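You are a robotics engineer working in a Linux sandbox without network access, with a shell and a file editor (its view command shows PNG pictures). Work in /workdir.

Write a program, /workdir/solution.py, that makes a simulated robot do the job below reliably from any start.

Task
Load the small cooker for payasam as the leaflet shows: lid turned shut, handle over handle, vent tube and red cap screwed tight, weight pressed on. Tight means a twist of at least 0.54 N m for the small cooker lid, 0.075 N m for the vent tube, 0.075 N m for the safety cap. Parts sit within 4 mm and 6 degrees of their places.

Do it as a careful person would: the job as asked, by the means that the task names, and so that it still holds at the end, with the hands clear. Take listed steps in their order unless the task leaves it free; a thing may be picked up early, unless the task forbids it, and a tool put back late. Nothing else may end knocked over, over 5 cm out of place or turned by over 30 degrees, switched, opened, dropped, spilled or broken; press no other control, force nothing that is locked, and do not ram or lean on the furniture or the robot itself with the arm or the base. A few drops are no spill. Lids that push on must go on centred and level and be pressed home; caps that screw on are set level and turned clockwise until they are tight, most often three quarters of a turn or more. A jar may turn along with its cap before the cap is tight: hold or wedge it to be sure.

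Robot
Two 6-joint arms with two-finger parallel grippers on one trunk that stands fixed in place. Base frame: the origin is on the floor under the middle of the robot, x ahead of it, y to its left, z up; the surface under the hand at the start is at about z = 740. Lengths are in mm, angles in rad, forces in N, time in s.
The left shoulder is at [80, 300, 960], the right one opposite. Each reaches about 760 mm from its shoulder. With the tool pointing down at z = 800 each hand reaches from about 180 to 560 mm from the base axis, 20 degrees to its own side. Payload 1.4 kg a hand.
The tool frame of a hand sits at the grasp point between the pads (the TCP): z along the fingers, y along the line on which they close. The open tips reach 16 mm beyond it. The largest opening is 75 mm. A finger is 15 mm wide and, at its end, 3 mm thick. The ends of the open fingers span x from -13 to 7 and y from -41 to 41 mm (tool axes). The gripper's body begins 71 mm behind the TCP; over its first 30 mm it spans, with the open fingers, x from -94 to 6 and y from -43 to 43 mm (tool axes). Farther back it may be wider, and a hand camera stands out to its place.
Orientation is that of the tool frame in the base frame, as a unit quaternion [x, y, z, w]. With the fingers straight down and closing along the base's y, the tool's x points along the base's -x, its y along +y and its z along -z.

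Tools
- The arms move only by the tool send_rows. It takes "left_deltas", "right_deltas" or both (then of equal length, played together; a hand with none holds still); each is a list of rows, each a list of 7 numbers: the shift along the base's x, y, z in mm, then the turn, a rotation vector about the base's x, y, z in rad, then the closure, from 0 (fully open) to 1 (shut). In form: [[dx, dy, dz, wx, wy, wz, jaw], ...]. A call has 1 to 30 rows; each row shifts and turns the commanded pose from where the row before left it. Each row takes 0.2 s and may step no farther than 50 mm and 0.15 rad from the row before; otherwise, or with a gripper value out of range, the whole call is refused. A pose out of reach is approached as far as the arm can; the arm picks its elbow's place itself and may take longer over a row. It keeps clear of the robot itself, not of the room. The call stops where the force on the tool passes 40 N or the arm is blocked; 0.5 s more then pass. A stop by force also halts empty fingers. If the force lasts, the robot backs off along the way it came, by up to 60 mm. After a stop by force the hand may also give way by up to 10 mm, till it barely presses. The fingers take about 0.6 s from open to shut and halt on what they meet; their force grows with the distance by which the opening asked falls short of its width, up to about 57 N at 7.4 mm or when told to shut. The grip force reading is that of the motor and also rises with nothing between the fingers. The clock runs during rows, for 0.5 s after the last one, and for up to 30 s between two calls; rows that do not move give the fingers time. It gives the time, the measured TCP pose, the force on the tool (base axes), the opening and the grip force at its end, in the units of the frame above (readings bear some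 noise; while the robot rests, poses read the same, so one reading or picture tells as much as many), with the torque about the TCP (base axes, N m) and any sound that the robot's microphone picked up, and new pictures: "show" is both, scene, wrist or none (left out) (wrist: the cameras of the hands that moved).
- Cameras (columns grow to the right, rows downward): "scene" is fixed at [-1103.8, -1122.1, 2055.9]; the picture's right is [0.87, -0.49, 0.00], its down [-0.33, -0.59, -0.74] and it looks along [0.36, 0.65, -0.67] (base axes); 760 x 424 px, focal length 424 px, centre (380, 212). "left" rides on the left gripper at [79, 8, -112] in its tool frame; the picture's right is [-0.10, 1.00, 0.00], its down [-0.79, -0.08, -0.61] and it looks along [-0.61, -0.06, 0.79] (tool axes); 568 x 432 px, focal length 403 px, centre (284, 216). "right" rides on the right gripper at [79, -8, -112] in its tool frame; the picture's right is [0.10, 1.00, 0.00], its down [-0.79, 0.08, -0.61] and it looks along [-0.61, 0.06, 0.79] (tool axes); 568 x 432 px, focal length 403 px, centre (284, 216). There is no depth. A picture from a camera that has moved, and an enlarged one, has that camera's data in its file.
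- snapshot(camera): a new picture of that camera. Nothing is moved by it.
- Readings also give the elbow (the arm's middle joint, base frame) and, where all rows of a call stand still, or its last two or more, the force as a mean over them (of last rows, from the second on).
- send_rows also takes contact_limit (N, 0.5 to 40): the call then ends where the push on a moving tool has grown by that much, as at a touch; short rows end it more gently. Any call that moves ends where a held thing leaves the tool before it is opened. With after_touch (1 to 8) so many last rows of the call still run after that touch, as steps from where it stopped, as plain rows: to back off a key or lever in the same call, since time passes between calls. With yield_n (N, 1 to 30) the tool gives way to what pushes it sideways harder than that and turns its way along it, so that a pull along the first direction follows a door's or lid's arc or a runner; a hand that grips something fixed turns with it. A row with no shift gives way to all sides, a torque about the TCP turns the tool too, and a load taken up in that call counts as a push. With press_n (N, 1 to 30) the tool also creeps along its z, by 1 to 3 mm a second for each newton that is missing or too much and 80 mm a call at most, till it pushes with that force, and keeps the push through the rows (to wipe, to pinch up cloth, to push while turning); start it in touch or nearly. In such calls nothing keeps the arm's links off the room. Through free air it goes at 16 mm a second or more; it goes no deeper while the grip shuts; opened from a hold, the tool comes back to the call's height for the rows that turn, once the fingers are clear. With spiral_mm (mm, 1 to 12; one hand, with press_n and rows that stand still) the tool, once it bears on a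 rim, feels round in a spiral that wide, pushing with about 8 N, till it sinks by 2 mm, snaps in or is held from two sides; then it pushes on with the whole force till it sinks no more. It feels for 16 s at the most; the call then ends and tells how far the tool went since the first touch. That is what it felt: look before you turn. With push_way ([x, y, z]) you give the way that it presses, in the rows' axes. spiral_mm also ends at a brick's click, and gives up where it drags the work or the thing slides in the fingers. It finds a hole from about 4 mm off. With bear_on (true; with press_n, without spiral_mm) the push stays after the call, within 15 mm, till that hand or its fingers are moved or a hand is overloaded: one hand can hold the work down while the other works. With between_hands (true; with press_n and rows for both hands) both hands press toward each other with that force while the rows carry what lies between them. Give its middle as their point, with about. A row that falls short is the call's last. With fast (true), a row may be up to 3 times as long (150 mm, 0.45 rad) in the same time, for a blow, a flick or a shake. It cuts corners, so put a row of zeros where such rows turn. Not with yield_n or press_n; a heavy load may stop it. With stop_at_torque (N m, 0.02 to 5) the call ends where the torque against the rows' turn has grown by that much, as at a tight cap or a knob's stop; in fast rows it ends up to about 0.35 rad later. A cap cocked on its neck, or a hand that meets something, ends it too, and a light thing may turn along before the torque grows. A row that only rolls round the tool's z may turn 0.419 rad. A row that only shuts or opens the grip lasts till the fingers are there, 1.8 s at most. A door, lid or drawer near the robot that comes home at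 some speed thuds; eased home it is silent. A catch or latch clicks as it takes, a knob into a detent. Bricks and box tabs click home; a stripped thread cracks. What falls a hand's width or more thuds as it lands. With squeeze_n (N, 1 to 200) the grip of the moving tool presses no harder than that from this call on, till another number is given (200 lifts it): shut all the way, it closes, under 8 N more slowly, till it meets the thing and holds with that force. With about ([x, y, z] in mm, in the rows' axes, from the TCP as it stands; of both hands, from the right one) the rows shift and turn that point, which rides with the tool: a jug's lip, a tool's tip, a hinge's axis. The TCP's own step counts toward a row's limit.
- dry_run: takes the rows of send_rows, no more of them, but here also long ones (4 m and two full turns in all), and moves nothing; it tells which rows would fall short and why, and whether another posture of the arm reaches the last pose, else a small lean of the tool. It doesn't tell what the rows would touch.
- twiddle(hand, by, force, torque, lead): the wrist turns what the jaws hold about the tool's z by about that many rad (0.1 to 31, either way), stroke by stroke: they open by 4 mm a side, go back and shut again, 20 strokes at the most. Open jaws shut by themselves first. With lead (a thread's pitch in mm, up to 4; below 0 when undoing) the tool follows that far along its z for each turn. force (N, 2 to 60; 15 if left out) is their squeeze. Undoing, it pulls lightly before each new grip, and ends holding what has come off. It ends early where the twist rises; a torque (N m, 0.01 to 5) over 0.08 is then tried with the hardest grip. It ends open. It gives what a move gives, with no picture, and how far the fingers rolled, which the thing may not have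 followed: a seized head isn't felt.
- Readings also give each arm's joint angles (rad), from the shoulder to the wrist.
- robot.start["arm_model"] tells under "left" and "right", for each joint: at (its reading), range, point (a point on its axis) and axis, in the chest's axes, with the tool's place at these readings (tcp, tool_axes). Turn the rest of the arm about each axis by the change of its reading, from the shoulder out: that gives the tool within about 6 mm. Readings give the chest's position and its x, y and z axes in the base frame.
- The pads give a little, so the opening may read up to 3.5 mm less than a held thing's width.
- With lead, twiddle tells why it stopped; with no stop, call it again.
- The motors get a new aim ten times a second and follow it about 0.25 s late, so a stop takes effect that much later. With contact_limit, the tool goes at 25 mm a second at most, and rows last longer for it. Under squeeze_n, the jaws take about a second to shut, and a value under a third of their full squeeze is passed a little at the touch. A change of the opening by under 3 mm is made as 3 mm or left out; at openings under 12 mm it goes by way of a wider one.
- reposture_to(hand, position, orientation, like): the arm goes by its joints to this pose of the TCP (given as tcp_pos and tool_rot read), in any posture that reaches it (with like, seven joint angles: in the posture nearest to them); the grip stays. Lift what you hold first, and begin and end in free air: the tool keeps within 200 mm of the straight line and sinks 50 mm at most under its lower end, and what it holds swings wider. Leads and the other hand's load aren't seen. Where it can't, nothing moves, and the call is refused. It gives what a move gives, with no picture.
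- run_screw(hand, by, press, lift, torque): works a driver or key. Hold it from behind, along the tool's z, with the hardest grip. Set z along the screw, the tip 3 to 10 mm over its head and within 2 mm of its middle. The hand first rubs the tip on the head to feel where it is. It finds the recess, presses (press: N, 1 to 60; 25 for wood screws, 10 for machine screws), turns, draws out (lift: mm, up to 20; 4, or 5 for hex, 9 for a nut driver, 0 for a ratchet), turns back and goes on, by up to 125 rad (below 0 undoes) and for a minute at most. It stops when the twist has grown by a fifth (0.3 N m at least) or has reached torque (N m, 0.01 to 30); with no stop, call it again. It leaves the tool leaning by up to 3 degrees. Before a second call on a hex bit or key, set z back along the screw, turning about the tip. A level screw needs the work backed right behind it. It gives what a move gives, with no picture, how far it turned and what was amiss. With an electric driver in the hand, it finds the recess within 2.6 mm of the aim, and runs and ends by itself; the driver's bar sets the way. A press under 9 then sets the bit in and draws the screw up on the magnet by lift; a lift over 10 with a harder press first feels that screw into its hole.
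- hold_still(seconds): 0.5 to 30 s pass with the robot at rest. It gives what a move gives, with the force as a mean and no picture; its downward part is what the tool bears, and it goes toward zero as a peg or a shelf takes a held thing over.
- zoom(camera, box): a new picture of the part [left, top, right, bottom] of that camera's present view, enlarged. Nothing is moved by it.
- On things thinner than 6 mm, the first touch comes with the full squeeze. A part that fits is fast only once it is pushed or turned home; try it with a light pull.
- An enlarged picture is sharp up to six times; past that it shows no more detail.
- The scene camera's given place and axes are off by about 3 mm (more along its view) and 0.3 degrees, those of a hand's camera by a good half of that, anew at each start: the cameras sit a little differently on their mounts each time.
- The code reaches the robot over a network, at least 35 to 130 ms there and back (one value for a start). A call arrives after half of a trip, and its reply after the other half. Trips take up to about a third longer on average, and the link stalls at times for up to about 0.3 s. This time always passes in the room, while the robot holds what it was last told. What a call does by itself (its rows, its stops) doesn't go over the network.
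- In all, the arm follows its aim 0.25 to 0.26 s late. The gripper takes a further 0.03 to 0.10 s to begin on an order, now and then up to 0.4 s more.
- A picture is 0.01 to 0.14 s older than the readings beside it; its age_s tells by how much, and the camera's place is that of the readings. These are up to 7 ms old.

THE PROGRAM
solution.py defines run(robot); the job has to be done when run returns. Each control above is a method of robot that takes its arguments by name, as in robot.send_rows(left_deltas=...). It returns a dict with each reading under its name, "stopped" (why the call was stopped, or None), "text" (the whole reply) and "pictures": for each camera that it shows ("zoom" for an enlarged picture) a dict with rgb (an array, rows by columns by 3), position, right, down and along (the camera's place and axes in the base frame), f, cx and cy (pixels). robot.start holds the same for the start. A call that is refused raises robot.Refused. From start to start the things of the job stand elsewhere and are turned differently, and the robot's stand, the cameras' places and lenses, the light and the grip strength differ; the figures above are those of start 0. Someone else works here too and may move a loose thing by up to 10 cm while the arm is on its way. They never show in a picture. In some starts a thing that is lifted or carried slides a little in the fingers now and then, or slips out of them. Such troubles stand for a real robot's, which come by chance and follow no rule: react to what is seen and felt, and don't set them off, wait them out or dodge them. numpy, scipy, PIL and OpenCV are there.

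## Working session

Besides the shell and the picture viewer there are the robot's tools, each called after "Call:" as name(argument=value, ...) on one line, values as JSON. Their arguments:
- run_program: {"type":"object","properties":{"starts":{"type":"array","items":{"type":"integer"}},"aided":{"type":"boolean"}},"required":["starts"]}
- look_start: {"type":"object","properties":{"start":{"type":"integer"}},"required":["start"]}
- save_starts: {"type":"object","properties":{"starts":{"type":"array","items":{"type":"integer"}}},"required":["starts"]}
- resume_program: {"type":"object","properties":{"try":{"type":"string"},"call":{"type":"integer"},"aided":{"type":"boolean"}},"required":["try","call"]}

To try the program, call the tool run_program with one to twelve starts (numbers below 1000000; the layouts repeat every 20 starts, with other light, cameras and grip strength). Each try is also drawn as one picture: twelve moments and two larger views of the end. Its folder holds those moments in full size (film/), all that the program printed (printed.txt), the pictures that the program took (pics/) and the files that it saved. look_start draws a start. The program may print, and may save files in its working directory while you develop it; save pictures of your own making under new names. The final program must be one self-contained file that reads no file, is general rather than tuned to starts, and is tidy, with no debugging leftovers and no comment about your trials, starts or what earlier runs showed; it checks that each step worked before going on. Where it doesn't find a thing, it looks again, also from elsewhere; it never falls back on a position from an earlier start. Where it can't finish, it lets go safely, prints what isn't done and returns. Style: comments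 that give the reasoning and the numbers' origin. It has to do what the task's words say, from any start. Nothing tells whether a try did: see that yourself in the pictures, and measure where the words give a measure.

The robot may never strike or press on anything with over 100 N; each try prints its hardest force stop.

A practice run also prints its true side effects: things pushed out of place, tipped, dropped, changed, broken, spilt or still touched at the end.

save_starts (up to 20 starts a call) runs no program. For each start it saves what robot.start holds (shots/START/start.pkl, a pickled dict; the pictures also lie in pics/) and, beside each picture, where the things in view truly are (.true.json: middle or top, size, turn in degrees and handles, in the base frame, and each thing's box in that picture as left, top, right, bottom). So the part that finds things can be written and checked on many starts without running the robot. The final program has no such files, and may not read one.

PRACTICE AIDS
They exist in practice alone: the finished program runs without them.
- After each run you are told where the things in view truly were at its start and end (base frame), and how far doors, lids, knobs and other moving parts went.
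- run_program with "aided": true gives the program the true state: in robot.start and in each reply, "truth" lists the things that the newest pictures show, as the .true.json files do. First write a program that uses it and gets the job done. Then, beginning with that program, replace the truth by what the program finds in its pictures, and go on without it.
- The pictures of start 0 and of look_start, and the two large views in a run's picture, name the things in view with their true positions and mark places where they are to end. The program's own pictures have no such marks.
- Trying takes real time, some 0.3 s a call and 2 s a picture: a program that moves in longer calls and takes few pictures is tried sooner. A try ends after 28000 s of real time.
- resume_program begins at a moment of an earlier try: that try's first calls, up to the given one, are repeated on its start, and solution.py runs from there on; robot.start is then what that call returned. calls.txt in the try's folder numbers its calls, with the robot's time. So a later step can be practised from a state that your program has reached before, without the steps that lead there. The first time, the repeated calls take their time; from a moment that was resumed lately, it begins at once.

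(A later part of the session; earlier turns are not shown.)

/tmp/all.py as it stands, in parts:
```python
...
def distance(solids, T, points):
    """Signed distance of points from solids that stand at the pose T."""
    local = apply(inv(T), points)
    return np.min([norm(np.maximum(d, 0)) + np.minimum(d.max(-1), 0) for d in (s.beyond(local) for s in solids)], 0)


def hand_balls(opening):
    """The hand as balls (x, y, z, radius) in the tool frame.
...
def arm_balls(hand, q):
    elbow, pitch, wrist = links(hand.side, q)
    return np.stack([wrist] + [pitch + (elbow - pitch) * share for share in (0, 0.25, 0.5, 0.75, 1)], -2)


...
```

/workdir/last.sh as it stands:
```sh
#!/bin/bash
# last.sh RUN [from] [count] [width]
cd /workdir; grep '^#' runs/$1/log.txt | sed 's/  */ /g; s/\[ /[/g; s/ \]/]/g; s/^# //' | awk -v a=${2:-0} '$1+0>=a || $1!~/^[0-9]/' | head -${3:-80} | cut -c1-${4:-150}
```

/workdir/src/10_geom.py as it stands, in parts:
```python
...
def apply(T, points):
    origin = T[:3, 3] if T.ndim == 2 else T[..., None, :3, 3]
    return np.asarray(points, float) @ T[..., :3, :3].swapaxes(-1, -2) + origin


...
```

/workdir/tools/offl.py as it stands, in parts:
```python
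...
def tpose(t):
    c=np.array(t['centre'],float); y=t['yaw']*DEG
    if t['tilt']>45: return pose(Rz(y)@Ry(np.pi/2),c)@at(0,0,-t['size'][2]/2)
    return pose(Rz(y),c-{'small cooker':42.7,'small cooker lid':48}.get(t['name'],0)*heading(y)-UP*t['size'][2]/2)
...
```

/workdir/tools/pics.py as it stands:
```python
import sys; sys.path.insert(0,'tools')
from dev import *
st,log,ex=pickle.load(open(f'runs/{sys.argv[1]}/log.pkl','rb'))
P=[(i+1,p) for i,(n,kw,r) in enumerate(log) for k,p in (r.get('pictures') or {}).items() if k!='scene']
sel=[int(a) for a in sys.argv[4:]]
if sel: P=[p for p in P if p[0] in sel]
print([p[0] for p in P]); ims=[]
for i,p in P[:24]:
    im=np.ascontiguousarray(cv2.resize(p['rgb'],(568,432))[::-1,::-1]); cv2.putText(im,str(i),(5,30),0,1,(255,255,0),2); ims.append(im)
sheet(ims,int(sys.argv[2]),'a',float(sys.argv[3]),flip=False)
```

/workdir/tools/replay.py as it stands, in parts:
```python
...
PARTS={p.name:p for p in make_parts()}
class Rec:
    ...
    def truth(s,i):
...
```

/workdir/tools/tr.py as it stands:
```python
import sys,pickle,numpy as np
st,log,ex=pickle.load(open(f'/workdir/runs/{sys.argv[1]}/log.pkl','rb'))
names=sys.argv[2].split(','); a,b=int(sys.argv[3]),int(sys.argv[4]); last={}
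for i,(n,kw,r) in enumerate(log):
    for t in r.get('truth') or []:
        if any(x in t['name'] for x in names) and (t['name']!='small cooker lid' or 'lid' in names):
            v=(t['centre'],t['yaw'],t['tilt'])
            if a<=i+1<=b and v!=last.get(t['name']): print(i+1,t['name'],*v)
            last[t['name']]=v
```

```bash
cd /workdir; cat src/45_space.py; sed -n 560,602p runs/050_start69/log.txt | cut -c1-190
```

```text
# ---------------------------------------------------------------- the room that things and hands take

class Ring:
    """A solid of revolution about z between two radii and two heights."""

    def __init__(self, inner, outer, bottom, top, x=0.0):
        self.inner, self.outer, self.bottom, self.top = inner or -outer, outer, bottom, top
        self.foot = np.array([x, 0.0, 0.0])

    def beyond(self, p):
        radius = norm((p - self.foot)[..., :2])
        return np.stack([np.maximum(self.inner - radius, radius - self.outer),
                         np.maximum(self.bottom - p[..., 2], p[..., 2] - self.top)], -1)

    def corners(self):
        return np.concatenate([ring(self.outer, z, 20)[:, 0] + self.foot for z in (self.bottom, self.top)])


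class Box:
    def __init__(self, xs, ys, zs):
        self.low, self.high = np.array([xs, ys, zs], float).T

    def beyond(self, p):
        return np.maximum(self.low - p, p - self.high)

    def corners(self):
        return np.stack(grid_of(*(np.linspace(a, b, int((b - a) / 25) + 2) for a, b in zip(self.low, self.high))), 1)


def distance(solids, T, points):
    """Signed distance of points from solids that stand at the pose T."""
    local = apply(inv(T), points)
    return np.min([norm(np.maximum(d, 0)) + np.minimum(d.max(-1), 0) for d in (s.beyond(local) for s in solids)], 0)


def hand_balls(opening):
    """The hand as balls (x, y, z, radius) in the tool frame.

    A finger is a wedge from its tip to the gripper's body; its faces are sampled without a radius.
    The rest follows the task's figures and the other hand's pictures.
    """
    balls = []
    for z, back, front in [(16.4, -3, 5), (13, -8, 6.5)] + [(z, z - 22, 6.5) for z in range(9, -72, -8)]:
        for x in np.linspace(back, front, int((front - back) / 14) + 2):
            for y in opening / 2 + np.array([0, max(3, 4.7 - 0.3 * z)]):
                balls += [(x, y, z, 0), (x, -y, z, 0)]
    for x, y, z in zip(*grid_of(np.linspace(-91, 3, 7), np.linspace(-40, 40, 6), (-74, -86, -98))):
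        if x in (-91, 3) or abs(y) == 40 or z == -74:
            balls.append((x, y, z, 3))
    return np.array(balls + [(-44, 0, -130, 45), (82, 0, -120, 28), (45, 0, -130, 18), (10, 0, -130, 18)])


class Thing:
    """A part with the room it takes. Its frame has the origin in the middle of its underside."""

    def __init__(self, name, solids, T=None):
        self.name, self.solids, self.T = name, solids, T
        self.corners = np.concatenate([solid.corners() for solid in solids])

    @property
    def place(self):
        return self.T[:3, 3]

    @property
    def yaw(self):
        return bearing(self.T[:3, 0])


ROOMY = 30.0  # more clearance than this is not worth telling apart
# The table, and the robot's own platform, trunk and shoulders as dry_run outlines them.
FIXTURES = [Thing("table", [Box((0, 1200), (-1200, 1200), (640, TABLE))], at()),
            Thing("robot", [Box((-100, 165), (-478, 478), (700, 873)), Box((-100, 80), (-100, 100), (700, 1600))], at()),
            *(Thing("shoulder", [Ring(0, 52, -110, 50)], pose(p=point)) for point in SHOULDER.values())]


def arm_balls(hand, q):
    elbow, pitch, wrist = links(hand.side, q)
    return np.stack([wrist] + [pitch + (elbow - pitch) * share for share in (0, 0.25, 0.5, 0.75, 1)], -2)


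def clearance(hand, poses, things, opening=None, load=None):
    """For each tool pose the least distance of arm, hand and load from the things.

    load holds the points of a carried thing in the tool frame.
    """
    balls = hand_balls(hand.width if opening is None else opening)
    if load is not None:
        balls = np.vstack([balls, np.pad(load, ((0, 0), (0, 1)))])
    flat = poses.reshape(-1, 4, 4)
    points = np.concatenate([apply(flat, balls[:, :3]), arm_balls(hand, hand.joints_for(flat))], 1)
    radii = np.concatenate([balls[:, 3], np.full(6, 45.0)])
    least = np.full(len(flat), ROOMY)
    low, high = (points - radii[:, None]).min(1) - ROOMY, (points + radii[:, None]).max(1) + ROOMY
    for thing in things + FIXTURES:
        corners = apply(thing.T, thing.corners)
        near = ((low < corners.max(0)) & (high > corners.min(0))).all(1)
        if near.any():
            least[near] = np.minimum(least[near], (distance(thing.solids, thing.T, points[near]) - radii).min(1))
    return least.reshape(poses.shape[:-2])


def arm_things(hand):
    """An arm where it is now, as obstacles for the other."""
    places = np.vstack([arm_balls(hand, hand.joints), apply(hand.tool, [[-5, 0, -25], [-44, 0, -90], [70, 0, -120]])])
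    return [Thing("arm", [Ring(0, 55, -55, 55)], pose(hand.tool[:3, :3], place)) for place in places]


def hidden_by(things):
    """A test of which points of a shape lie behind the things."""
    def hidden(view, points):
        sight, blocked = unit(view.eye - points), np.zeros(len(points), bool)
        for thing in things:
            # Each line of sight is tried over the stretch where it is at the thing's height.
            heights = apply(thing.T, thing.corners)[:, 2]
            low, high = (np.maximum((z - points[:, 2]) / np.maximum(sight[:, 2], 0.1), 4) for z in (heights.min(), heights.max()))
            ray = points + sight * np.linspace(low, high, 60)[..., None]
            blocked |= distance(thing.solids, thing.T, ray).min(0) < 0.5
        return blocked
    return hidden


def merit(hand, ways, things, need, ample=10.0, **grip):
    """How good each of the ways (a stack of pose sequences) is: 1 for ample room and reach, -inf if it fails."""
    margin = hand.margin(ways).min(-1)
    room = np.full(margin.shape, -np.inf)
    reached = margin > 0.04
    if reached.any():
        room[reached] = clearance(hand, ways[reached], things, **grip).min(-1)
    good = 0.4 * np.minimum(margin / 0.25, 1) + 0.6 * np.minimum((room - need) / (ample - need), 1)
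    return np.where(room >= need, good, -np.inf)


def by_joints(hand, A, B):
    a, b = hand.joints_for(A), hand.joints_for(B)
    n = int(np.abs(b - a).max() / 0.07) + 1
    return hand.tool_at(a + (b - a) * np.arange(1, n + 1)[:, None] / n)


def lifted(hand, T, z):
    """T raised to the height z and drawn in toward the shoulder as far as the reach demands."""
    inward = unit((SHOULDER[hand.side] - T[:3, 3]) * [1, 1, 0])
    options = shifted(raised(T, max(0, z - T[2, 3])), inward * np.arange(0, 300, 15)[:, None])
    reached = hand.margin(options) > 0.06
    return options[reached.argmax()] if reached.any() else T


def route(hand, goal, things, load=None, upright=None):
    """Legs of a free way from the present pose to goal.

    upright is a direction in the tool frame that has to keep pointing up. Long ways lead over the
    cooker's height where they can, since things may have been moved since they were seen.
    """
    start, things = hand.tool, things + arm_things(hand.rig.other(hand))
    at_ends = clearance(hand, np.array([start, goal]), things, load=load).min() - 1

    def fits(leg, need):
        return (hand.margin(leg).min() > 0.01 and clearance(hand, leg, things, load=load).min() >= need
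                and (upright is None or angle_between(leg[:, :3, :3] @ upright, UP).max() < 25 * DEG))

    def aside(T):
        """T stepped aside to where there is most room to rise, as from under the cooker's flange."""
        options = shifted(T, 35 * heading(np.arange(8) * np.pi / 4))
        room = np.min([clearance(hand, raised(options, height), things, load=load) for height in range(0, 121, 30)], 0)
        return options[np.where(hand.margin(options) > 0.04, room, -np.inf).argmax()]

    def detours():
        if norm(gap(start, goal)[0]) < 130:
            yield []
        for z in (915, 960, 1010):
            up, over = lifted(hand, start, z), lifted(hand, goal, z)
            yield from ([up, over], [raised(start, 25), up, over, raised(goal, 25)], [up], [over])
        yield []
        for out, back in (aside(start), goal), (start, aside(goal)), (aside(start), aside(goal)):
            yield from ([out, lifted(hand, out, z), lifted(hand, back, z), back] for z in (915, 960, 1010))
        yield from ([lifted(hand, start, z), pose(DOWN, HOME[hand.side]), lifted(hand, goal, z)] for z in (915, 1010, 0))

    for need in min(22.0, at_ends), min(4.0, at_ends):
        for stops in detours():
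            legs = []
            for A, B in zip([start] + stops, stops + [goal]):
                legs.append(next((leg for leg in (line(A, B, 25.0, 0.08), by_joints(hand, A, B)) if fits(leg, need)), None))
                if legs[-1] is None:
                    break
            else:
                return legs
    raise Trouble(f"no free way for the {hand.side} hand")
# 372 inspect gasket True [ -1.3   -1.06 115.32] TRUE[ -0.71  -1.55 115.5 ] y-160 t0
# 372 LAND gasket tilt0/0 w12.8 f1.3 est[  0.3  -0.3 116.3] true[  1.5  -0.7 116.5] final[  1.6  -0.7 115.5] t0 seen[  1.1  -1.3 115.3]
# 372 CHECKPOINT gasket
373 t790.3 send_rows right {'right_deltas': 21} p[265.1, -433.4, 1011.0] F[-0.5, 1.0, -1.1] M[0.0, 0.01, -0.02] w75.2 g0.0  stops so far: 1, the hardest at 44 N
374 t791.1 send_rows left {'left_deltas': 1} p[268.9, 394.4, 1011.9] F[0.0, 0.2, -0.2] M[0.0, 0.0, -0.04] w75.2 g0.0  stops so far: 1, the hardest at 44 N
375 t797.7 send_rows left {'left_deltas': 30} p[451.8, 243.0, 915.6] F[-0.7, 0.4, -0.8] M[0.01, -0.02, 0.01] w75.2 g0.0  stops so far: 1, the hardest at 44 N
376 t798.4 send_rows left {'left_deltas': 1} p[451.9, 243.0, 915.6] F[-0.4, 0.6, -0.2] M[-0.03, 0.0, -0.02] w75.2 g0.0  stops so far: 1, the hardest at 44 N
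377 t799.3 send_rows left {'left_deltas': 1, 'show': 'wrist'} p[451.9, 243.0, 915.6] F[-0.8, -0.4, -0.1] M[0.0, -0.01, 0.0] w75.2 g0.1  stops so far: 1, the hardest at 44 N
# 377  fit fit_large lid l s0.64 n142 d[ 2.67 -1.22 -1.87] tilt0.0 err[ 5.06 -2.77 -1.87]
# 377  fit fit_large lid l s0.72 n159 d[ 2.55 -1.17 -1.79] tilt1.1 err[ 4.94 -2.73 -1.79]
# 377  fit on_cooker lid l s0.71 n158 d[ 0.18 -0.17 -1.49] tilt2.0 err[ 5.24 -2.94 -1.49]
# 377 see_lid False apart124.5 TRUE[123.64 403.33   4.  ] y-94 t0 TRUE[ 335.71 -140.45  740.  ] y140 t0
# 377 TROUBLE no free way for the left hand
378 t801.5 send_rows left {'left_deltas': 1} p[451.9, 242.9, 915.6] F[0.2, -0.3, -0.7] M[-0.01, 0.01, 0.0] w75.2 g0.1  stops so far: 1, the hardest at 44 N
379 t808.1 send_rows left {'left_deltas': 30} p[415.1, 256.3, 896.8] F[0.9, -0.8, 0.9] M[-0.03, 0.04, 0.02] w75.2 g0.2  stops so far: 1, the hardest at 44 N
380 t812.1 send_rows left {'left_deltas': 17} p[469.2, 230.6, 912.5] F[1.1, -0.9, 0.0] M[0.0, -0.01, 0.01] w75.2 g0.1  stops so far: 1, the hardest at 44 N
381 t812.9 send_rows left {'left_deltas': 1, 'show': 'wrist'} p[468.8, 230.7, 912.1] F[0.9, 0.9, 0.1] M[-0.07, 0.02, 0.03] w75.2 g0.0  stops so far: 1, the hardest at 44 N
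# 381  fit fit_large lid l s0.64 n142 d[-0.59 -0.33 -1.97] tilt0.0 err[ 4.47 -3.1  -1.97]
# 381  fit fit_large lid l s0.77 n170 d[-0.56 -0.13 -1.46] tilt1.0 err[ 4.5  -2.9  -1.46]
# 381  fit on_cooker lid l s0.76 n169 d[0.09 0.21 0.06] tilt1.0 err[ 4.56 -2.89  0.06]
# 381 see_lid False apart124.7 TRUE[123.64 403.33   4.  ] y-94 t0 TRUE[ 335.71 -140.45  740.  ] y140 t0
# 381 TROUBLE no free way for the left hand
# 381 TROUBLE no free way for the left hand
382 t815.6 send_rows left {'left_deltas': 1} p[468.8, 230.6, 912.1] F[-0.7, -0.1, 0.7] M[-0.04, -0.03, 0.02] w75.2 g0.2  stops so far: 1, the hardest at 44 N
383 t822.2 send_rows left {'left_deltas': 30} p[407.4, 218.6, 905.2] F[0.7, -0.3, 0.7] M[0.01, 0.01, -0.01] w75.2 g0.0  stops so far: 1, the hardest at 44 N
384 t826.6 send_rows left {'left_deltas': 19} p[453.2, 207.0, 910.3] F[0.8, -1.1, -0.3] M[0.02, 0.03, -0.01] w75.2 g0.1  stops so far: 1, the hardest at 44 N
385 t827.4 send_rows left {'left_deltas': 1, 'show': 'wrist'} p[453.2, 207.0, 910.3] F[1.4, -0.1, 0.1] M[0.01, 0.01, 0.0] w75.2 g0.0  stops so far: 1, the hardest at 44 N
# 385  fit fit_large lid l s0.62 n137 d[-0.06  1.76  1.03] tilt0.0 err[ 4.41 -1.34  1.03]
# 385  fit fit_large lid l s0.63 n140 d[-0.01  1.89  0.46] tilt0.5 err[ 4.46 -1.21  0.46]
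# 385  fit on_cooker lid l s0.63 n139 d[-0.52 -0.52  1.59] tilt0.9 err[ 3.89 -1.87  1.59]
# 385 see_lid False apart124.0 TRUE[123.64 403.33   4.  ] y-94 t0 TRUE[ 335.71 -140.45  740.  ] y140 t0
# 385 TROUBLE no free way for the left hand
# 385 TROUBLE no free way for the left hand
386 t830.0 send_rows left {'left_deltas': 1} p[453.1, 207.0, 910.3] F[1.4, -0.3, -0.1] M[-0.02, 0.02, -0.02] w75.2 g0.0  stops so far: 1, the hardest at 44 N
387 t835.5 send_rows left {'left_deltas': 24} p[420.0, 243.6, 913.7] F[3.8, 0.0, 0.4] M[-0.01, 0.04, 0.04] w75.2 g0.0  stops so far: 1, the hardest at 44 N
388 t836.2 send_rows left {'left_deltas': 1, 'show': 'wrist'} p[419.9, 243.6, 913.7] F[2.1, -0.1, -0.3] M[0.02, 0.02, 0.03] w75.2 g0.0  stops so far: 1, the hardest at 44 N
# 388  fit fit_large lid l s0.67 n168 d[-3.01 -0.04  2.68] tilt0.0 err[ 1.4  -1.39  2.68]
# 388  fit fit_large lid l s0.66 n166 d[-2.94  0.    2.59] tilt0.5 err[ 1.47 -1.34  2.59]
# 388  fit on_cooker lid l s0.67 n168 d[0.08 0.04 0.72] tilt0.5 err[ 1.47 -1.35  0.72]
# 388 see_lid False apart125.4 TRUE[123.64 403.33   4.  ] y-94 t0 TRUE[ 335.71 -140.45  740.  ] y140 t0
# 388 TROUBLE no free way for the left hand
```

```bash
cd /workdir; sed -n 296,318p runs/050_start69/log.txt | cut -c1-230
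```

```text
212 t461.8 send_rows right {'right_deltas': 14} p[482.9, -260.2, 1002.1] F[-0.8, 0.0, -1.3] M[0.0, 0.01, -0.01] w75.2 g0.0  
213 t462.6 send_rows right {'right_deltas': 1, 'show': 'wrist'} p[482.8, -260.3, 1002.1] F[-0.5, -1.0, -0.5] M[-0.04, 0.03, -0.02] w75.2 g0.1  
214 t465.6 send_rows right {'right_deltas': 12} p[268.0, -436.0, 1009.5] F[1.0, -1.1, 0.2] M[-0.02, 0.0, -0.01] w75.2 g0.0  
# 214  large dal pan s0.46 err[ 1.43  2.28 -5.35]
# 214  large jaggery pan s0.63 err[ 3.17  1.4  -1.53]
# 214  large pan cover s0.87 err[3.05 0.56 0.17]
# 214  large gasket s0.65 err[2.4  1.23 0.13]
# 214  large lid s0.76 err[ 2.39 -1.56  0.09]
215 t474.2 send_rows right {'right_deltas': 1} p[267.5, -435.6, 1009.2] F[1.4, -0.3, 1.2] M[0.0, -0.02, 0.04] w75.2 g0.1  
216 t479.6 send_rows right {'right_deltas': 24} p[623.5, -435.3, 810.6] F[1.3, -0.2, 0.0] M[0.03, 0.03, 0.0] w75.2 g0.1  
217 t480.3 send_rows right {'right_deltas': 1, 'show': 'wrist'} p[623.5, -435.2, 810.5] F[-0.4, -0.9, 1.1] M[0.05, -0.02, 0.0] w75.2 g0.0  
218 zoom {'camera': 'right', 'box': [163, 28, 402, 210]}
# 218  small vent tube s0.71 n177 tilt90 err [2.19 1.57 0.35]
# 218  small weight
219 t485.3 send_rows right {'right_deltas': 1} p[623.2, -435.2, 809.8] F[0.3, 0.5, 0.3] M[0.01, 0.04, 0.02] w75.2 g0.1  
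220 t492.8 send_rows right {'right_deltas': 30} p[316.5, -101.2, 913.3] F[0.3, 0.5, -0.2] M[-0.01, 0.02, 0.02] w75.2 g0.0  
221 t496.0 send_rows right {'right_deltas': 13} p[316.9, -45.9, 867.4] F[-3.5, -0.9, 7.0] M[0.05, -0.41, 0.04] w74.8 g0.1 stopped in row 13 (right hand): the force on the tool passed its limit at 44 N (the readings are from after 
# 221 TROUBLE the right hand was stopped on its way (stopped in row 13 (right hand): the force on the tool passed its limit at 44 N (the readings are from after the stop); the commanded pose is now the measured one)
222 t496.8 send_rows right {'right_deltas': 1} p[316.7, -45.7, 867.5] F[-2.0, 0.5, 6.7] M[0.06, -0.41, 0.03] w75.2 g0.0  stops so far: 1, the hardest at 44 N
223 t502.2 send_rows right {'right_deltas': 24} p[264.9, -144.6, 993.7] F[1.3, 0.6, 1.8] M[0.02, 0.02, 0.04] w75.2 g0.1  stops so far: 1, the hardest at 44 N
224 t503.0 send_rows right {'right_deltas': 1, 'show': 'wrist'} p[264.9, -144.6, 993.7] F[0.0, 0.8, 0.4] M[-0.03, 0.0, -0.02] w75.2 g0.2  stops so far: 1, the hardest at 44 N
# 224  fit fit_large cooker r s0.17 n47 d[10.18 -9.75 -1.84] tilt0.0 err[-1.4  11.88 -1.84]
# 224  large cooker s0.74 err[ 2.91 -0.01  0.67]
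```

```bash
cd /workdir; ./last.sh 050_start69 120 60 150; python3 tools/tr.py 050_start69 "small cooker,dal pan" 140 226 | head -40
```

```text
120 fit fit_large body r s0.54 n119 d[1. -0.11 1.58] tilt0.0 
120 fit fit_large body r s0.36 n79 d[3.32 0.48 -2.3] tilt6.9 
120 plan dal pan right 2.48 pick[363. -418. 786.] z[0.42 0. -0.91] place[391. -138. 814.] z[0.14 0.42 -0.9] w3
123 fit fit_large body r s0.57 n95 d[1.37 1.32 -0.45] tilt0.0 
123 fit fit_large body r s0.58 n97 d[1.98 1.57 -0.52] tilt0.5 
126 fit fit_large body r s0.52 n89 d[-0.63 -0.72 -0.56] tilt0.0 
126 fit fit_large body r s0.54 n92 d[0.07 -0.72 -0.81] tilt0.5 
129 lower 0.7 [-1.1 1.1 0.1]
130 grip 2.4 [-2. 1.6 0.1]
132 fit regard dal pan r s0.60 n93 d[7.14 0.1 -0.48] tilt1.4 err[3.92 2.56 -0.74]
132 fit regard dal pan r s0.57 n91 d[7.13 0.01 -0.42] tilt1.3 err[3.9 2.48 -0.68]
132 fit regard dal pan r s0.31 n41 d[-0.73 0.1 12.04] tilt7.7 err[-3.96 2.57 11.79]
135 fit regard dal pan r s0.62 n98 d[0.07 0.06 0.34] tilt7.4 err[4. 2.66 0.87]
135 fit regard dal pan r s0.63 n98 d[-0.15 0.08 0.17] tilt7.3 err[3.78 2.68 0.7]
135 fit regard dal pan r s0.61 n97 d[0.12 0.01 0.39] tilt7.4 err[4.05 2.61 0.93]
135 fit fit_large body r s0.88 n90 d[0.23 3.59 -1.27] tilt0.0 
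142 lower 1.4 [-0.2 -0.2 1.]
150 fit fit_large cooker r s0.81 n198 d[-1. -3.76 0.66] tilt0.0 err[2.18 -0.91 0.66]
150 fit inspect dal pan r s0.41 n90 d[-2.63 3.8 0.58] tilt1.0 err[0.25 0.44 0.58]
150 fit inspect dal pan r s0.43 n96 d[-1.39 1.73 0.48] tilt2.1 err[1.5 -1.62 0.48]
150 inspect dal pan True [-2.63 3.8 16.58] TRUE[-0.71 2.45 16.] y171 t0
150 LAND dal pan tilt7/4 w1.6 f2.0 est[-0.9 -1.7 22.2] true[-0.9 -2.6 19.1] final[0.4 -2.5 16.] t0 seen[2.1 -4.1 16.6]
156 fit nudge dal pan r s0.59 n75 d[2.66 1.44 0.48] tilt1.0 err[2.92 1.89 1.06]
160 lower 12.8 [-2.8 -1.1 19.3]
160 TROUBLE the fingers don't get down to the dal pan
165 fit fit_large cooker r s0.78 n179 d[1.26 2.41 0.77] tilt0.0 err[3.92 1.07 0.77]
165 fit inspect dal pan r s0.39 n75 d[-0.55 3.48 -0.22] tilt0.3 err[3.6 1.54 -0.22]
165 fit inspect dal pan r s0.42 n80 d[-1.72 1.68 0.92] tilt2.7 err[2.43 -0.26 0.92]
165 inspect dal pan True [-0.55 3.48 15.78] TRUE[-0.23 3.01 16.] y171 t0
170 fit nudge dal pan r s0.65 n73 d[0.51 -0.69 1.45] tilt0.3 err[4.11 0.85 1.24]
174 lower 11.6 [-2.6 -2.3 16.7]
174 TROUBLE the fingers don't get down to the dal pan
214 large dal pan s0.46 err[1.43 2.28 -5.35]
214 large jaggery pan s0.63 err[3.17 1.4 -1.53]
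214 large pan cover s0.87 err[3.05 0.56 0.17]
214 large gasket s0.65 err[2.4 1.23 0.13]
214 large lid s0.76 err[2.39 -1.56 0.09]
218 small vent tube s0.71 n177 tilt90 err [2.19 1.57 0.35]
218 small weight
221 TROUBLE the right hand was stopped on its way (stopped in row 13 (right hand): the force on the tool passed its limit at 44 N (the readings are fr
224 fit fit_large cooker r s0.17 n47 d[10.18 -9.75 -1.84] tilt0.0 err[-1.4 11.88 -1.84]
224 large cooker s0.74 err[2.91 -0.01 0.67]
227 fit fit_large cooker r s0.81 n210 d[0.02 1.11 0.29] tilt0.0 err[2.93 1.1 0.29]
227 fit inspect dal pan r s0.48 n77 d[0.71 4.29 1.15] tilt0.9 err[3.38 0.82 1.15]
227 fit inspect dal pan r s0.49 n77 d[0.7 4.4 1.18] tilt1.4 err[3.37 0.92 1.18]
227 inspect dal pan True [0.71 4.29 17.15] TRUE[0.27 4.57 16.] y170 t0
232 fit nudge dal pan r s0.65 n79 d[0.23 0.72 -0.3] tilt0.9 err[3.61 1.54 0.85]
236 lower 2.0 [-0.5 -0.3 0.9]
239 nudged dal pan [-1.05 -4.14] lag1.5 TRUE[-0.73 1.57 16.] y171 t0
242 fit fit_large cooker r s0.84 n220 d[1.27 -0.1 0.2] tilt0.0 err[2.21 -0. 0.2]
242 fit inspect dal pan r s0.52 n84 d[0.2 1.44 0.9] tilt1.0 err[3.14 -0.14 0.9]
242 fit inspect dal pan r s0.50 n81 d[-0.99 1.53 2.47] tilt0.3 err[1.95 -0.05 2.47]
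242 inspect dal pan True [0.2 1.44 16.9] TRUE[-0.73 1.57 16.] y171 t0
242 CHECKPOINT dal pan
245 fit fit_large cooker r s0.82 n215 d[0.22 0.18 0.23] tilt0.0 err[2.43 0.17 0.23]
245 plan cooker right 3.00 pick[257. -65. 843.] z[0. -0. -1.] place[230. -47. 843.] z[0. 0. -1.] w30.0
248 fit fit_large cooker r s0.61 n51 d[-0.84 0.78 -3.08] tilt0.0 err[1.59 0.95 -3.08]
251 fit fit_large cooker r s0.52 n51 d[2.96 -0.94 -0.08] tilt0.0 err[4.56 0.01 -0.08]
254 fit fit_large cooker r s0.60 n59 d[1.36 -1.53 -0.37] tilt0.0 err[5.91 -1.52 -0.37]
256 fit fit_large cooker r s0.67 n66 d[0.87 -0.34 -0.85] tilt0.0 err[6.79 -1.87 -0.85]
140 dal pan [344.0, -136.0, 782.0] 171.0 10
141 dal pan [342.0, -135.0, 779.0] 172.0 6
142 dal pan [341.0, -136.0, 777.0] 171.0 4
144 dal pan [342.0, -136.0, 774.0] 171.0 0
160 small cooker [313.0, -106.0, 807.0] 140.0 5
160 dal pan [343.0, -133.0, 780.0] 171.0 5
161 small cooker [316.0, -105.0, 809.0] 140.0 7
161 dal pan [345.0, -132.0, 782.0] 171.0 7
162 small cooker [310.0, -109.0, 801.0] 139.0 0
162 dal pan [342.0, -135.0, 774.0] 171.0 0
163 small cooker [310.0, -110.0, 801.0] 139.0 0
174 small cooker [316.0, -107.0, 809.0] 139.0 5
174 dal pan [345.0, -133.0, 780.0] 171.0 5
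175 small cooker [319.0, -104.0, 801.0] 138.0 0
175 dal pan [351.0, -129.0, 774.0] 170.0 0
221 small cooker [335.0, -115.0, 801.0] 133.0 0
221 dal pan [365.0, -143.0, 774.0] 164.0 0
223 small cooker [326.0, -130.0, 801.0] 138.0 0
223 dal pan [358.0, -154.0, 774.0] 170.0 0
```

```bash
cd /workdir; cat tools/replay.py tools/offl.py tools/cp.py; cat exp/m3.py exp/land.py
```

```text
import sys; sys.path.insert(0,'/workdir/tools')
from offl import *
PARTS={p.name:p for p in make_parts()}
class Rec:
    "a logged run; views are rebuilt with the logged calibration. Call numbers count from 1."
    def __init__(s,run):
        s.start,s.log,s.extra=pickle.load(open(f'/workdir/runs/{run}/log.pkl','rb')); s.rig=Rig(FakeRobot(s.start))
        for h,c in zip(s.rig.hands,s.extra['cal']): h.offsets,h.stand,h.mount=c[0],c[1] if np.ndim(c[1])==2 else pose(p=c[1]),c[2]
    def side(s,i):
        n,kw,r=s.log[i-1]; return kw.get('camera') or ('left' if 'left_deltas' in kw else 'right')
    def shots(s): return [i+1 for i,(n,kw,r) in enumerate(s.log) if n=='snapshot' or kw.get('show')]
    def view(s,i):
        n,kw,r=s.log[i-1]; h=getattr(s.rig,s.side(i)); j=i-1
        while 'left_tcp_pos' not in s.log[j][2]: j-=1
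        s.rig.reply=s.log[j][2]
        h.whole=s.log[max(c for c in s.shots() if c<=i and s.side(c)==h.side)-1][2]['pictures'][h.side]
        v=View(h,r['pictures']['zoom' if n=='zoom' else h.side])
        for f in s.extra.get('fits',[]):
            if f[0]==i: h.stand=shifted(h.stand,f[4][:3,3]-v.eye); v.update(); break
        return v
    def fits(s,i): return [f for f in s.extra['fits'] if f[0]==i]
    def survey(s): return [s.view(i) for i in s.shots()[:16]]
    def truth(s,i):
        d={}
        for n,kw,r in s.log[:i]:
            for t in r.get('truth') or []:
                nm=t['name']
                if nm=='green tray': nm='trayL' if t['centre'][1]>-100 else 'trayR'
                d[nm]=t
        return d
import sys; sys.path.insert(0,'/workdir/tools')
from dev import *
exec(open('/workdir/exp/truths.py').read(),globals())
TN={'cooker':'small cooker','grid':'cooker grid','dal pan':'dal pan','jaggery pan':'jaggery pan','pan cover':'pan cover','gasket':'rubber gasket','lid':'small cooker lid','vent tube':'vent tube','red cap':'safety cap','weight':'whistle weight'}
def tpose(t):
    c=np.array(t['centre'],float); y=t['yaw']*DEG
    if t['tilt']>45: return pose(Rz(y)@Ry(np.pi/2),c)@at(0,0,-t['size'][2]/2)
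    return pose(Rz(y),c-{'small cooker':42.7,'small cooker lid':48}.get(t['name'],0)*heading(y)-UP*t['size'][2]/2)
def offjob(n):
    st=pickle.load(open(f'/workdir/shots/{n}/start.pkl','rb')); J=Job(FakeRobot(st)); t=J.table
    d={x['name']:x for x in LAYOUTS[n]}
    for p in t.parts:
        if TN[p.name] in d: p.T=tpose(d[TN[p.name]])
    tr=sorted([x for x in LAYOUTS[n] if x['name']=='green tray'],key=lambda x:-x['centre'][1])
    t.trays=np.array([[*x['centre'][:2],x['yaw']*DEG+np.pi/2] for x in tr])
    t.furniture=[Thing("tray", TRAY_SOLIDS, pose(Rz(yaw), (x, y, TABLE))) for x, y, yaw in t.trays]
    x0=t.trays[1][0]-185; t.top=np.array([[x0,t.trays[1][1]-250],[x0+700,t.trays[1][1]-250],[x0+700,t.trays[0][1]+250],[x0,t.trays[0][1]+250]])
    if 'cooker leaflet' in d:
        l=d['cooker leaflet']; t.leaflet=Thing('leaflet',[Box((0,60),(-210,210),(0,328))],pose(Rz(l['yaw']*DEG+np.pi/2),[*l['centre'][:2],740])@at(-96)@pose(Ry(36*DEG)))
    return J
# cp.py RUN NAME -> exp/state.py ; prints the call to resume from (relative to that run's own start)
import sys,pickle
st,log,ex=pickle.load(open(f'/workdir/runs/{sys.argv[1]}/log.pkl','rb'))
n,s=ex['cp'][sys.argv[2]]; open('/workdir/exp/state.py','w').write('STATE='+repr(s)+'\n'); print(n)

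wrapf(Hand,'sink',lambda r,h,d:say(' sink',d,round(r,1),h.force))
wrapf(Job,'see_lid',lambda r,s:say('see_lid',r,f'apart{wrap(s.lid.yaw-s.cooker.yaw)/DEG:.1f}',tell('lid'),tell('cooker')))
wrapf(Job,'tighten_lid',lambda r,s:say('tighten',r))
wrapf(Job,'twist',lambda r,s,h,p,a:say('twist',p.name,round(a/DEG),'M',r,tell(p.name)))
wrapf(Job,'on_post',lambda r,s,p,v:say('on_post',p.name,r,tell(p.name),tell('cooker')))
@traced
def run(R):
    J=begin(R)
    steps=[(p.name,J.load,p) for p in J.layers]+[('lid',J.close_lid),('vent tube',J.screw_on,J.vent),('red cap',J.screw_on,J.cap),('weight',J.press_on,J.weight)]
    for name,*step in steps:
        if name in [p.name for p in J.table.loaded] or name in globals().get('SKIP',()): continue
        if not attempt(J,*step): print('GAVE UP',name); return
        checkpoint(name)
        if name==globals().get('UNTIL'): break
    J.table.park(*J.rig.hands)
wrapf(Job,'see_handles',lambda r,s,h:say('see_handles',f'lid{s.lid.yaw/DEG:.1f} apart{s.apart/DEG:.1f}',tell('lid'),tell('cooker')))
_rel=Handler.release
def _release(s,T):
    p=s.held.part; h=s.held.hand
    if p.name in LAYERS:
        h.look(); t=DEV['R'].truth[TN[p.name]]; H=h.tool@inv(s.held.G); c=DEV['J'].cooker.place
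        DEV['rel']=(p.name,unit(H[:3,2]*[1,1,0]),angle_between(H[:3,2],UP)/DEG,t['tilt'],H[:3,3]-c,np.array(t['centre'])-H[:3,2]*t['size'][2]/2-tplace('cooker'),h.width,h.force[2])
    _rel(s,T)
Handler.release=_release
def landed(r,s,part,*a):
    if r and DEV.get('rel') and DEV['rel'][0]==part.name:
        n,d,te,tt,est,tru,w,f=DEV.pop('rel'); B=np.array([d,np.cross(UP,d),UP]); fin=tplace(n)-tplace('cooker')
        say('LAND',n,f'tilt{te:.0f}/{tt} w{w} f{f} est{(B@est).round(1)} true{(B@tru).round(1)} final{(B@fin).round(1)} t{DEV["R"].truth[TN[n]]["tilt"]} seen{(B@(part.place-s.cooker.place)).round(1)}')
wrapf(Job,'inspect',landed)
```

```bash
cd /workdir; cat > /tmp/a.py <<'E'
import sys; sys.path.insert(0,'/workdir/tools')
from replay import *
R=Rec('050_start69')
def state(i):
    j=i-1
    while 'left_tcp_pos' not in R.log[j][2]: j-=1
    R.rig.reply=R.log[j][2]
for i,ci in ((156,150),(157,150),(158,150),(159,150),(160,150),(173,165),(174,165),(220,214),(221,214)):
    state(i); h=R.rig.right; T=h.tool
    c=PARTS['cooker']; t=R.truth(ci)['small cooker']; c.T=tpose(t)
    b=hand_balls(h.width); p=apply(T,b[:,:3]); d=distance(c.solids,c.T,p)-b[:,3]
    a=arm_balls(h,h.joints); da=distance(c.solids,c.T,a)-45
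    print(i,R.log[i-1][1].get('contact_limit'),(T[:3,3]-c.place).round(0),T[:3,2].round(2),T[:3,0].round(2),'ball',b[d.argmin()].round(0),d.min().round(1),'at',apply(inv(c.T),p[d.argmin()]).round(0),'arm',da.min().round(0),R.log[i-1][2]['right_contact_force'],R.log[i-1][2]['right_ft_torque'])
print(R.log[220][1]['right_deltas'][-3:])
E
python3 /tmp/a.py; grep -n "cooker" src/50_parts.py | head; sed -n '/^def make_parts/,$p' src/50_parts.py
```

```text
156 None [ 19. -27.  85.] [ 0.01  0.   -1.  ] [ 0. -1. -0.] ball [-69. -19. -47.   0.] 21.6 at [ -2. -56. 133.] arm 96.0 [-0.5, -0.6, -0.2] [0.02, 0.02, -0.01]
157 10 [ 22. -26.  71.] [ 0.  0. -1.] [-0. -1. -0.] ball [-77. -21. -55.   0.] 9.7 at [ -0. -66. 126.] arm 82.0 [-1.7, 0.0, 1.0] [0.01, -0.02, -0.03]
158 10 [ 21. -25.  70.] [ 0.    0.01 -1.  ] [ 0.   -1.   -0.01] ball [-77. -21. -55.   0.] 9.1 at [  1. -67. 126.] arm 81.0 [0.9, 0.2, 2.1] [0.26, -0.02, 0.01]
159 18 [ 21. -25.  69.] [ 0.    0.01 -1.  ] [ 0.   -1.   -0.01] ball [-77. -21. -55.   0.] 8.9 at [  1. -67. 125.] arm 81.0 [-2.0, -2.6, 11.7] [1.19, -0.36, 0.19]
160 10 [ 28. -15.  62.] [ 0.02  0.06 -1.  ] [ 0.01 -1.   -0.06] ball [-77. -21. -55.   0.] -0.3 at [  1. -75. 122.] arm 74.0 [-2.8, -1.1, 19.3] [1.73, -0.52, 0.18]
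173 18 [  5. -32.  70.] [-0. -0. -1.] [-0.5  -0.86  0.  ] ball [-77. -21. -55.   0.] 8.4 at [-31. -59. 124.] arm 81.0 [-3.2, -2.2, 13.1] [0.94, -1.01, 0.14]
174 10 [ 16. -26.  63.] [ 0.04  0.02 -1.  ] [-0.5  -0.86 -0.04] ball [-77. -21. -55.   0.] -0.2 at [-35. -68. 122.] arm 75.0 [-2.6, -2.3, 16.7] [1.18, -1.16, 0.07]
220 None [-28.  29. 175.] [ 0.03 -0.31 -0.95] [-0.22 -0.93  0.3 ] ball [-3. 41. 16.  0.] 32.1 at [ 73.  18. 154.] arm 156.0 [0.3, 0.5, -0.2] [-0.01, 0.02, 0.02]
221 None [-25.  85. 129.] [ 0.11 -0.57 -0.82] [-0.05 -0.82  0.56] ball [ -3. -40.  16.   0.] -0.8 at [ 41. -70. 119.] arm 132.0 [-3.5, -0.9, 7.0] [0.05, -0.41, 0.04]
[[-0.11913597352764782, -0.007727193391900755, -12.526736762742871, 6.912269277237802e-05, -7.86938166060282e-05, 1.1997000712686902e-05, 0.0], [-0.13815623470168248, -0.02597699658616648, -12.512191022891443, 1.0134286246956203e-07, 8.983538446806207e-06, 4.836897197356316e-07, 0.0], [0.0, 0.0, 0.0, 0.0, 1.6108108535072743e-18, -4.112622006567129e-18, 0.0]]
32:    """What shows of the cooker round the gasket: six lugs and the handle."""
37:def cooker_shape(eye):
134:        Part("cooker", [Ring(COOKER_BORE, 89, 118, COOKER_RIM), Ring(COOKER_BORE, 78, 0, COOKER_RIM), Ring(0, 78, 0, 4),
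136:             cooker_shape, [(COOKER_BORE, COOKER_RIM), (87, COOKER_RIM)]),
def make_parts():
    def pan(name, face):
        return Part(name, [Ring(52, 54.5, 5, 36), Ring(0, 54, 0, 24)], rims((53.7, 36, 0), (51.2, 36, 0), (54.2, 5, 1)),
                    [(53.7, 36), (51.2, 36)], face)

    def stud(x):
        return [Ring(0, 10, 0, BOSS_TOP, x), Ring(0, 4, 0, STUD_TOP, x)]

    def vent(k):
        return lathe([(10 * k, 0), (10 * k, 13), (7 * k, 15), (7 * k, 18), (4 * k, 18.9), (4 * k, 30.4), (2.75, 32)],
                     [(10 * k, 0), (5, 0), (10 * k, 13), (7 * k, 15), (7 * k, 18), (2.75, 32), (1.3, 32)])

    def weight(k):
        return lathe([(12.45 * k, 0), (12.45 * k, 19.4), (11.1 * k, 20.95), (6.3, 21), (11.35, 25.9), (11.35, 32), (10.8, 34), (8.8, 34.9)],
                     [(12.45 * k, 0), (11.1 * k, 20.95)])

    return (
        Part("cooker", [Ring(COOKER_BORE, 89, 118, COOKER_RIM), Ring(COOKER_BORE, 78, 0, COOKER_RIM), Ring(0, 78, 0, 4),
                        Box((78, 190), (-15, 15), (85, 100)), Box((-105, -78), (-25, 25), (85, 102))],
             cooker_shape, [(COOKER_BORE, COOKER_RIM), (87, COOKER_RIM)]),
        Part("grid", [Ring(57, 60, 9, 18), Ring(0, 60, 9, 12), Ring(0, 52, 0, 9)],
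             rims((60, 18, 0), (57, 18, 0), (60, 9, 1), (57, 12, -1)), [(60, 18), (57, 18)], "holed"),
        pan("dal pan", "yellow"),
        pan("jaggery pan", "brown"),
        Part("pan cover", [Ring(0, 56, 0, 10), Ring(0, 30, 0, 12), Ring(0, 10, 12, 26)],
             rims((56.3, 9, 0), (9.9, 23.6, 0)), [(56.3, 9)], face="plain"),
        Part("gasket", [Ring(70, 85, 5, 10.5), Ring(70, 73, 0, 5)],
             rims((85, 10.5, -1), (85, 6, 1), (70, 10.5, 1), (70.2, 0, -1)), [(85, 10.5), (70, 10.5)]),
        Part("lid", [Ring(0, 93, 0, 18), Ring(0, 75, 0, 28), Ring(0, 45, 0, 36), *stud(0), *stud(OUTER_STUD),
                     Box((93, 190), (-15, 15), (3, 17))], lid_shape, [(93, LID_EDGE)], "plain"),
        Part("vent tube", [Ring(0, 10, 0, 13), Ring(0, 7, 13, 18), Ring(0, 4, 18, 32)], vent(1), lies=(90, 109), slim=vent(0.86)),
        Part("red cap", [Ring(0, 10, 0, 15)], lathe([(10, 0), (10, 12.5), (9, 15)], [(10, 0), (9, 15)]), face="red"),
        Part("weight", [Ring(0, 12.5, 0, 21), Ring(0, 11.4, 21, 35)], weight(1), slim=weight(0.86)))
```

```bash
cd /workdir; python3 tools/pics.py 050_start69 3 0.7 150 156 170 217 224 227
```

```text
[150, 156, 170, 217, 224, 227]
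```

View /workdir/pics/a.png

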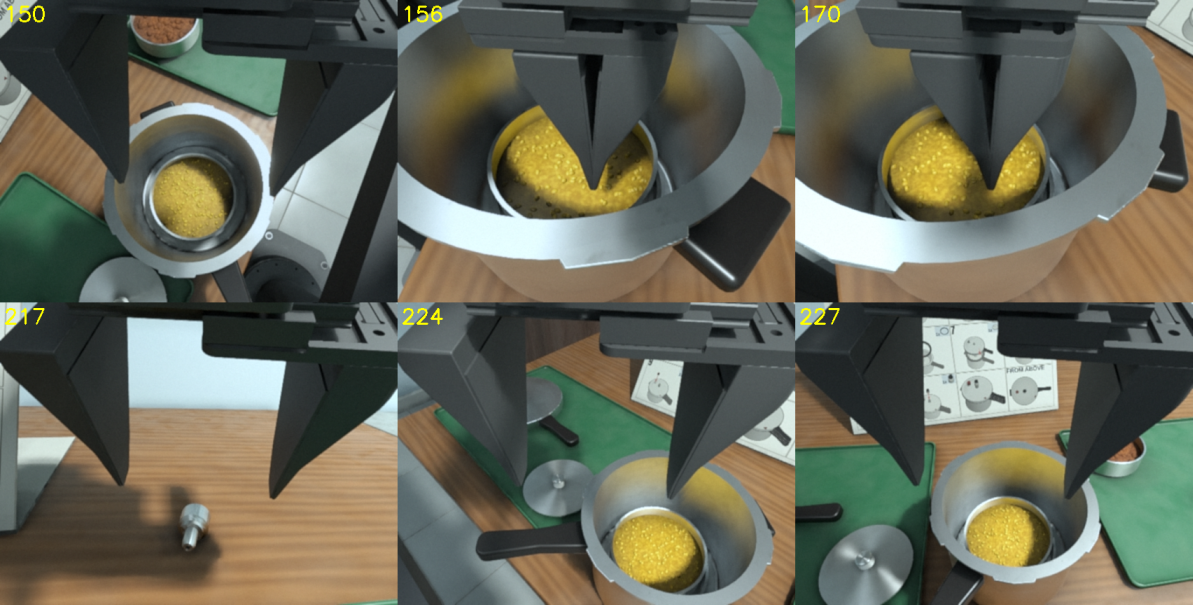

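```bash
cd /workdir; sed -n '/^def begin/,/^def traced/p' exp/trace.py | head -50; grep -n "def checkpoint" -A12 exp/trace.py; cat tools/dev.py; cat tools/plans.py | head -40
```

```text
def begin(R):
    J=Job(R); t=J.table
    if 'STATE' not in globals():
        attempt(J,t.survey); checkpoint('survey'); return J
    s=pickle.loads(STATE)
    for h,c in zip(J.rig.hands,s['cal']): h.offsets,h.stand,h.mount,h.drift,h.jaw=c; h.look()
    for p,T in zip(t.parts,s['T']): p.T=T
    t.loaded=[p for n in s['loaded'] for p in t.parts if p.name==n]; t.trays=s['trays']; t.top=s['top']
    t.furniture=[Thing("tray", TRAY_SOLIDS, pose(Rz(yaw), (x, y, TABLE))) for x, y, yaw in t.trays]
    if s['leaflet']: t.leaflet=Thing('leaflet',[Box(*np.array(s['leaflet'][:2]).T)],s['leaflet'][2])
    return J
def traced(main):
55:def checkpoint(name):
56-    DEV['cp'][name]=(len(DEV['R'].log),pickle.dumps(state_of(DEV['J']))); say('CHECKPOINT',name)
57-def begin(R):
58-    J=Job(R); t=J.table
59-    if 'STATE' not in globals():
60-        attempt(J,t.survey); checkpoint('survey'); return J
61-    s=pickle.loads(STATE)
62-    for h,c in zip(J.rig.hands,s['cal']): h.offsets,h.stand,h.mount,h.drift,h.jaw=c; h.look()
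63-    for p,T in zip(t.parts,s['T']): p.T=T
64-    t.loaded=[p for n in s['loaded'] for p in t.parts if p.name==n]; t.trays=s['trays']; t.top=s['top']
65-    t.furniture=[Thing("tray", TRAY_SOLIDS, pose(Rz(yaw), (x, y, TABLE))) for x, y, yaw in t.trays]
66-    if s['leaflet']: t.leaflet=Thing('leaflet',[Box(*np.array(s['leaflet'][:2]).T)],s['leaflet'][2])
67-    return J
import glob, pickle, sys, time
import numpy as np
np.set_printoptions(suppress=True,precision=2,linewidth=200)
for f in sorted(glob.glob('/workdir/src/*.py')): exec(compile(open(f).read(),f,'exec'),globals())
class FakeRobot:
    def __init__(s,st): s.start=st
def sheet(ims,cols,name,scale=1.0,flip=True):
    h,w=ims[0].shape[:2]; rows=(len(ims)+cols-1)//cols
    W=np.zeros((h*rows,w*cols,3),np.uint8)
    for i,im in enumerate(ims):
        im=np.clip(im,0,255).astype(np.uint8)
        im=cv2.resize(im,(w,h)) if im.shape[:2]!=(h,w) else im
        W[(i//cols)*h:(i//cols+1)*h,(i%cols)*w:(i%cols+1)*w]=im[::-1,::-1] if flip else im
    if scale!=1: W=cv2.resize(W,None,fx=scale,fy=scale,interpolation=cv2.INTER_AREA)
    cv2.imwrite('/workdir/pics/'+name+'.png',W[...,::-1])
def dots(im,uv,col=(255,0,255),r=1):
    for u,v in np.reshape(uv,(-1,2)):
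        if np.isfinite(u+v) and abs(u)<5000 and abs(v)<5000: cv2.circle(im,(int(round(u*16)),int(round(v*16))),int(r*16),col,-1,cv2.LINE_AA,4)
def u8(v,gain=1): return np.clip(v.rgb*gain,0,255).astype(np.uint8)
def draw(v,shape,T,im=None,col=(255,0,255),r=.8):
    im=u8(v) if im is None else im
    dots(im,v.project(seen_edges(shape,v,T,None)[0]),col,r); return im
import sys; sys.path.insert(0,'/workdir/tools')
from offl import *
class Stop(Exception): pass
def check(n):
    J=offjob(n); t=J.table; H=J.handler; out=[]
    if any(p.T is None for p in t.parts): out.append('missing:'+','.join(p.name for p in t.parts if p.T is None))
    t.put(J.cooker,pose(Rz(HANDLE_WAY),J.station())); out.append(str(J.cooker.place[:2].round()))
    plans=[]; P=Handler.plan
    def plan(*a,**k):
        p=P(H,*a,**k); plans.append(p); return p
    H.plan=plan
    def stop(*a,**k): raise Stop
    H.fetch=stop; H.peek=stop; t.park=stop; t.locate=lambda p:None; J.draw_near=lambda:None; J.load=lambda p:None
    def do(f,*a):
        plans.clear()
        try: f(*a)
        except Stop: pass
        except Trouble as e: out.append('TROUBLE'); return None
        p=plans[-1]; out.append('-'*(len(plans)-1)+f'{p.hand.side[0]}{p.good:.1f}'); return p
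    def move(f,part,*a):
        for k in range(3):
            p=do(f,*a)
            if p is None or len(plans)==1: return
            part.T=p.place@inv(p.grasp.G)
    for part in J.layers:
        move(J.put_in,part,part); part.T=pose(p=J.aim(part)); 
        if n<0: out.append('('); do(J.nudge,part); out.append(')')
        t.loaded.append(part)
    out.append('| lid'); move(J.put_lid_on,J.lid); J.lid.T=J.lid_seat(ARROW); t.loaded.append(J.lid); do(J.swing_lid,6*DEG); J.lid.T=J.lid_seat(6*DEG); do(J.tighten_lid); J.lid.T=J.lid_seat(0)
    for part in(J.vent,J.cap,J.weight):
        out.append('| '+part.name[0]+str([max(len(J.sweep(h,part,g))*5 for h in J.rig.hands) for g in top_grasps(part,(0,10,20))]))
        if part.T is None: continue
        for k in range(3):
            if part.T[2,2]>0.9: break
            p=do(H.stand_up,part,POSTS[part.name].waist)
            if p is None: break
            part.T=p.place@inv(p.grasp.G)
            if part.T[2,2]>0.9: part.T=pose(p=[*part.place[:2],t.floor(part.place)])
        if part.T[2,2]>0.9:
            for k in range(2):
```

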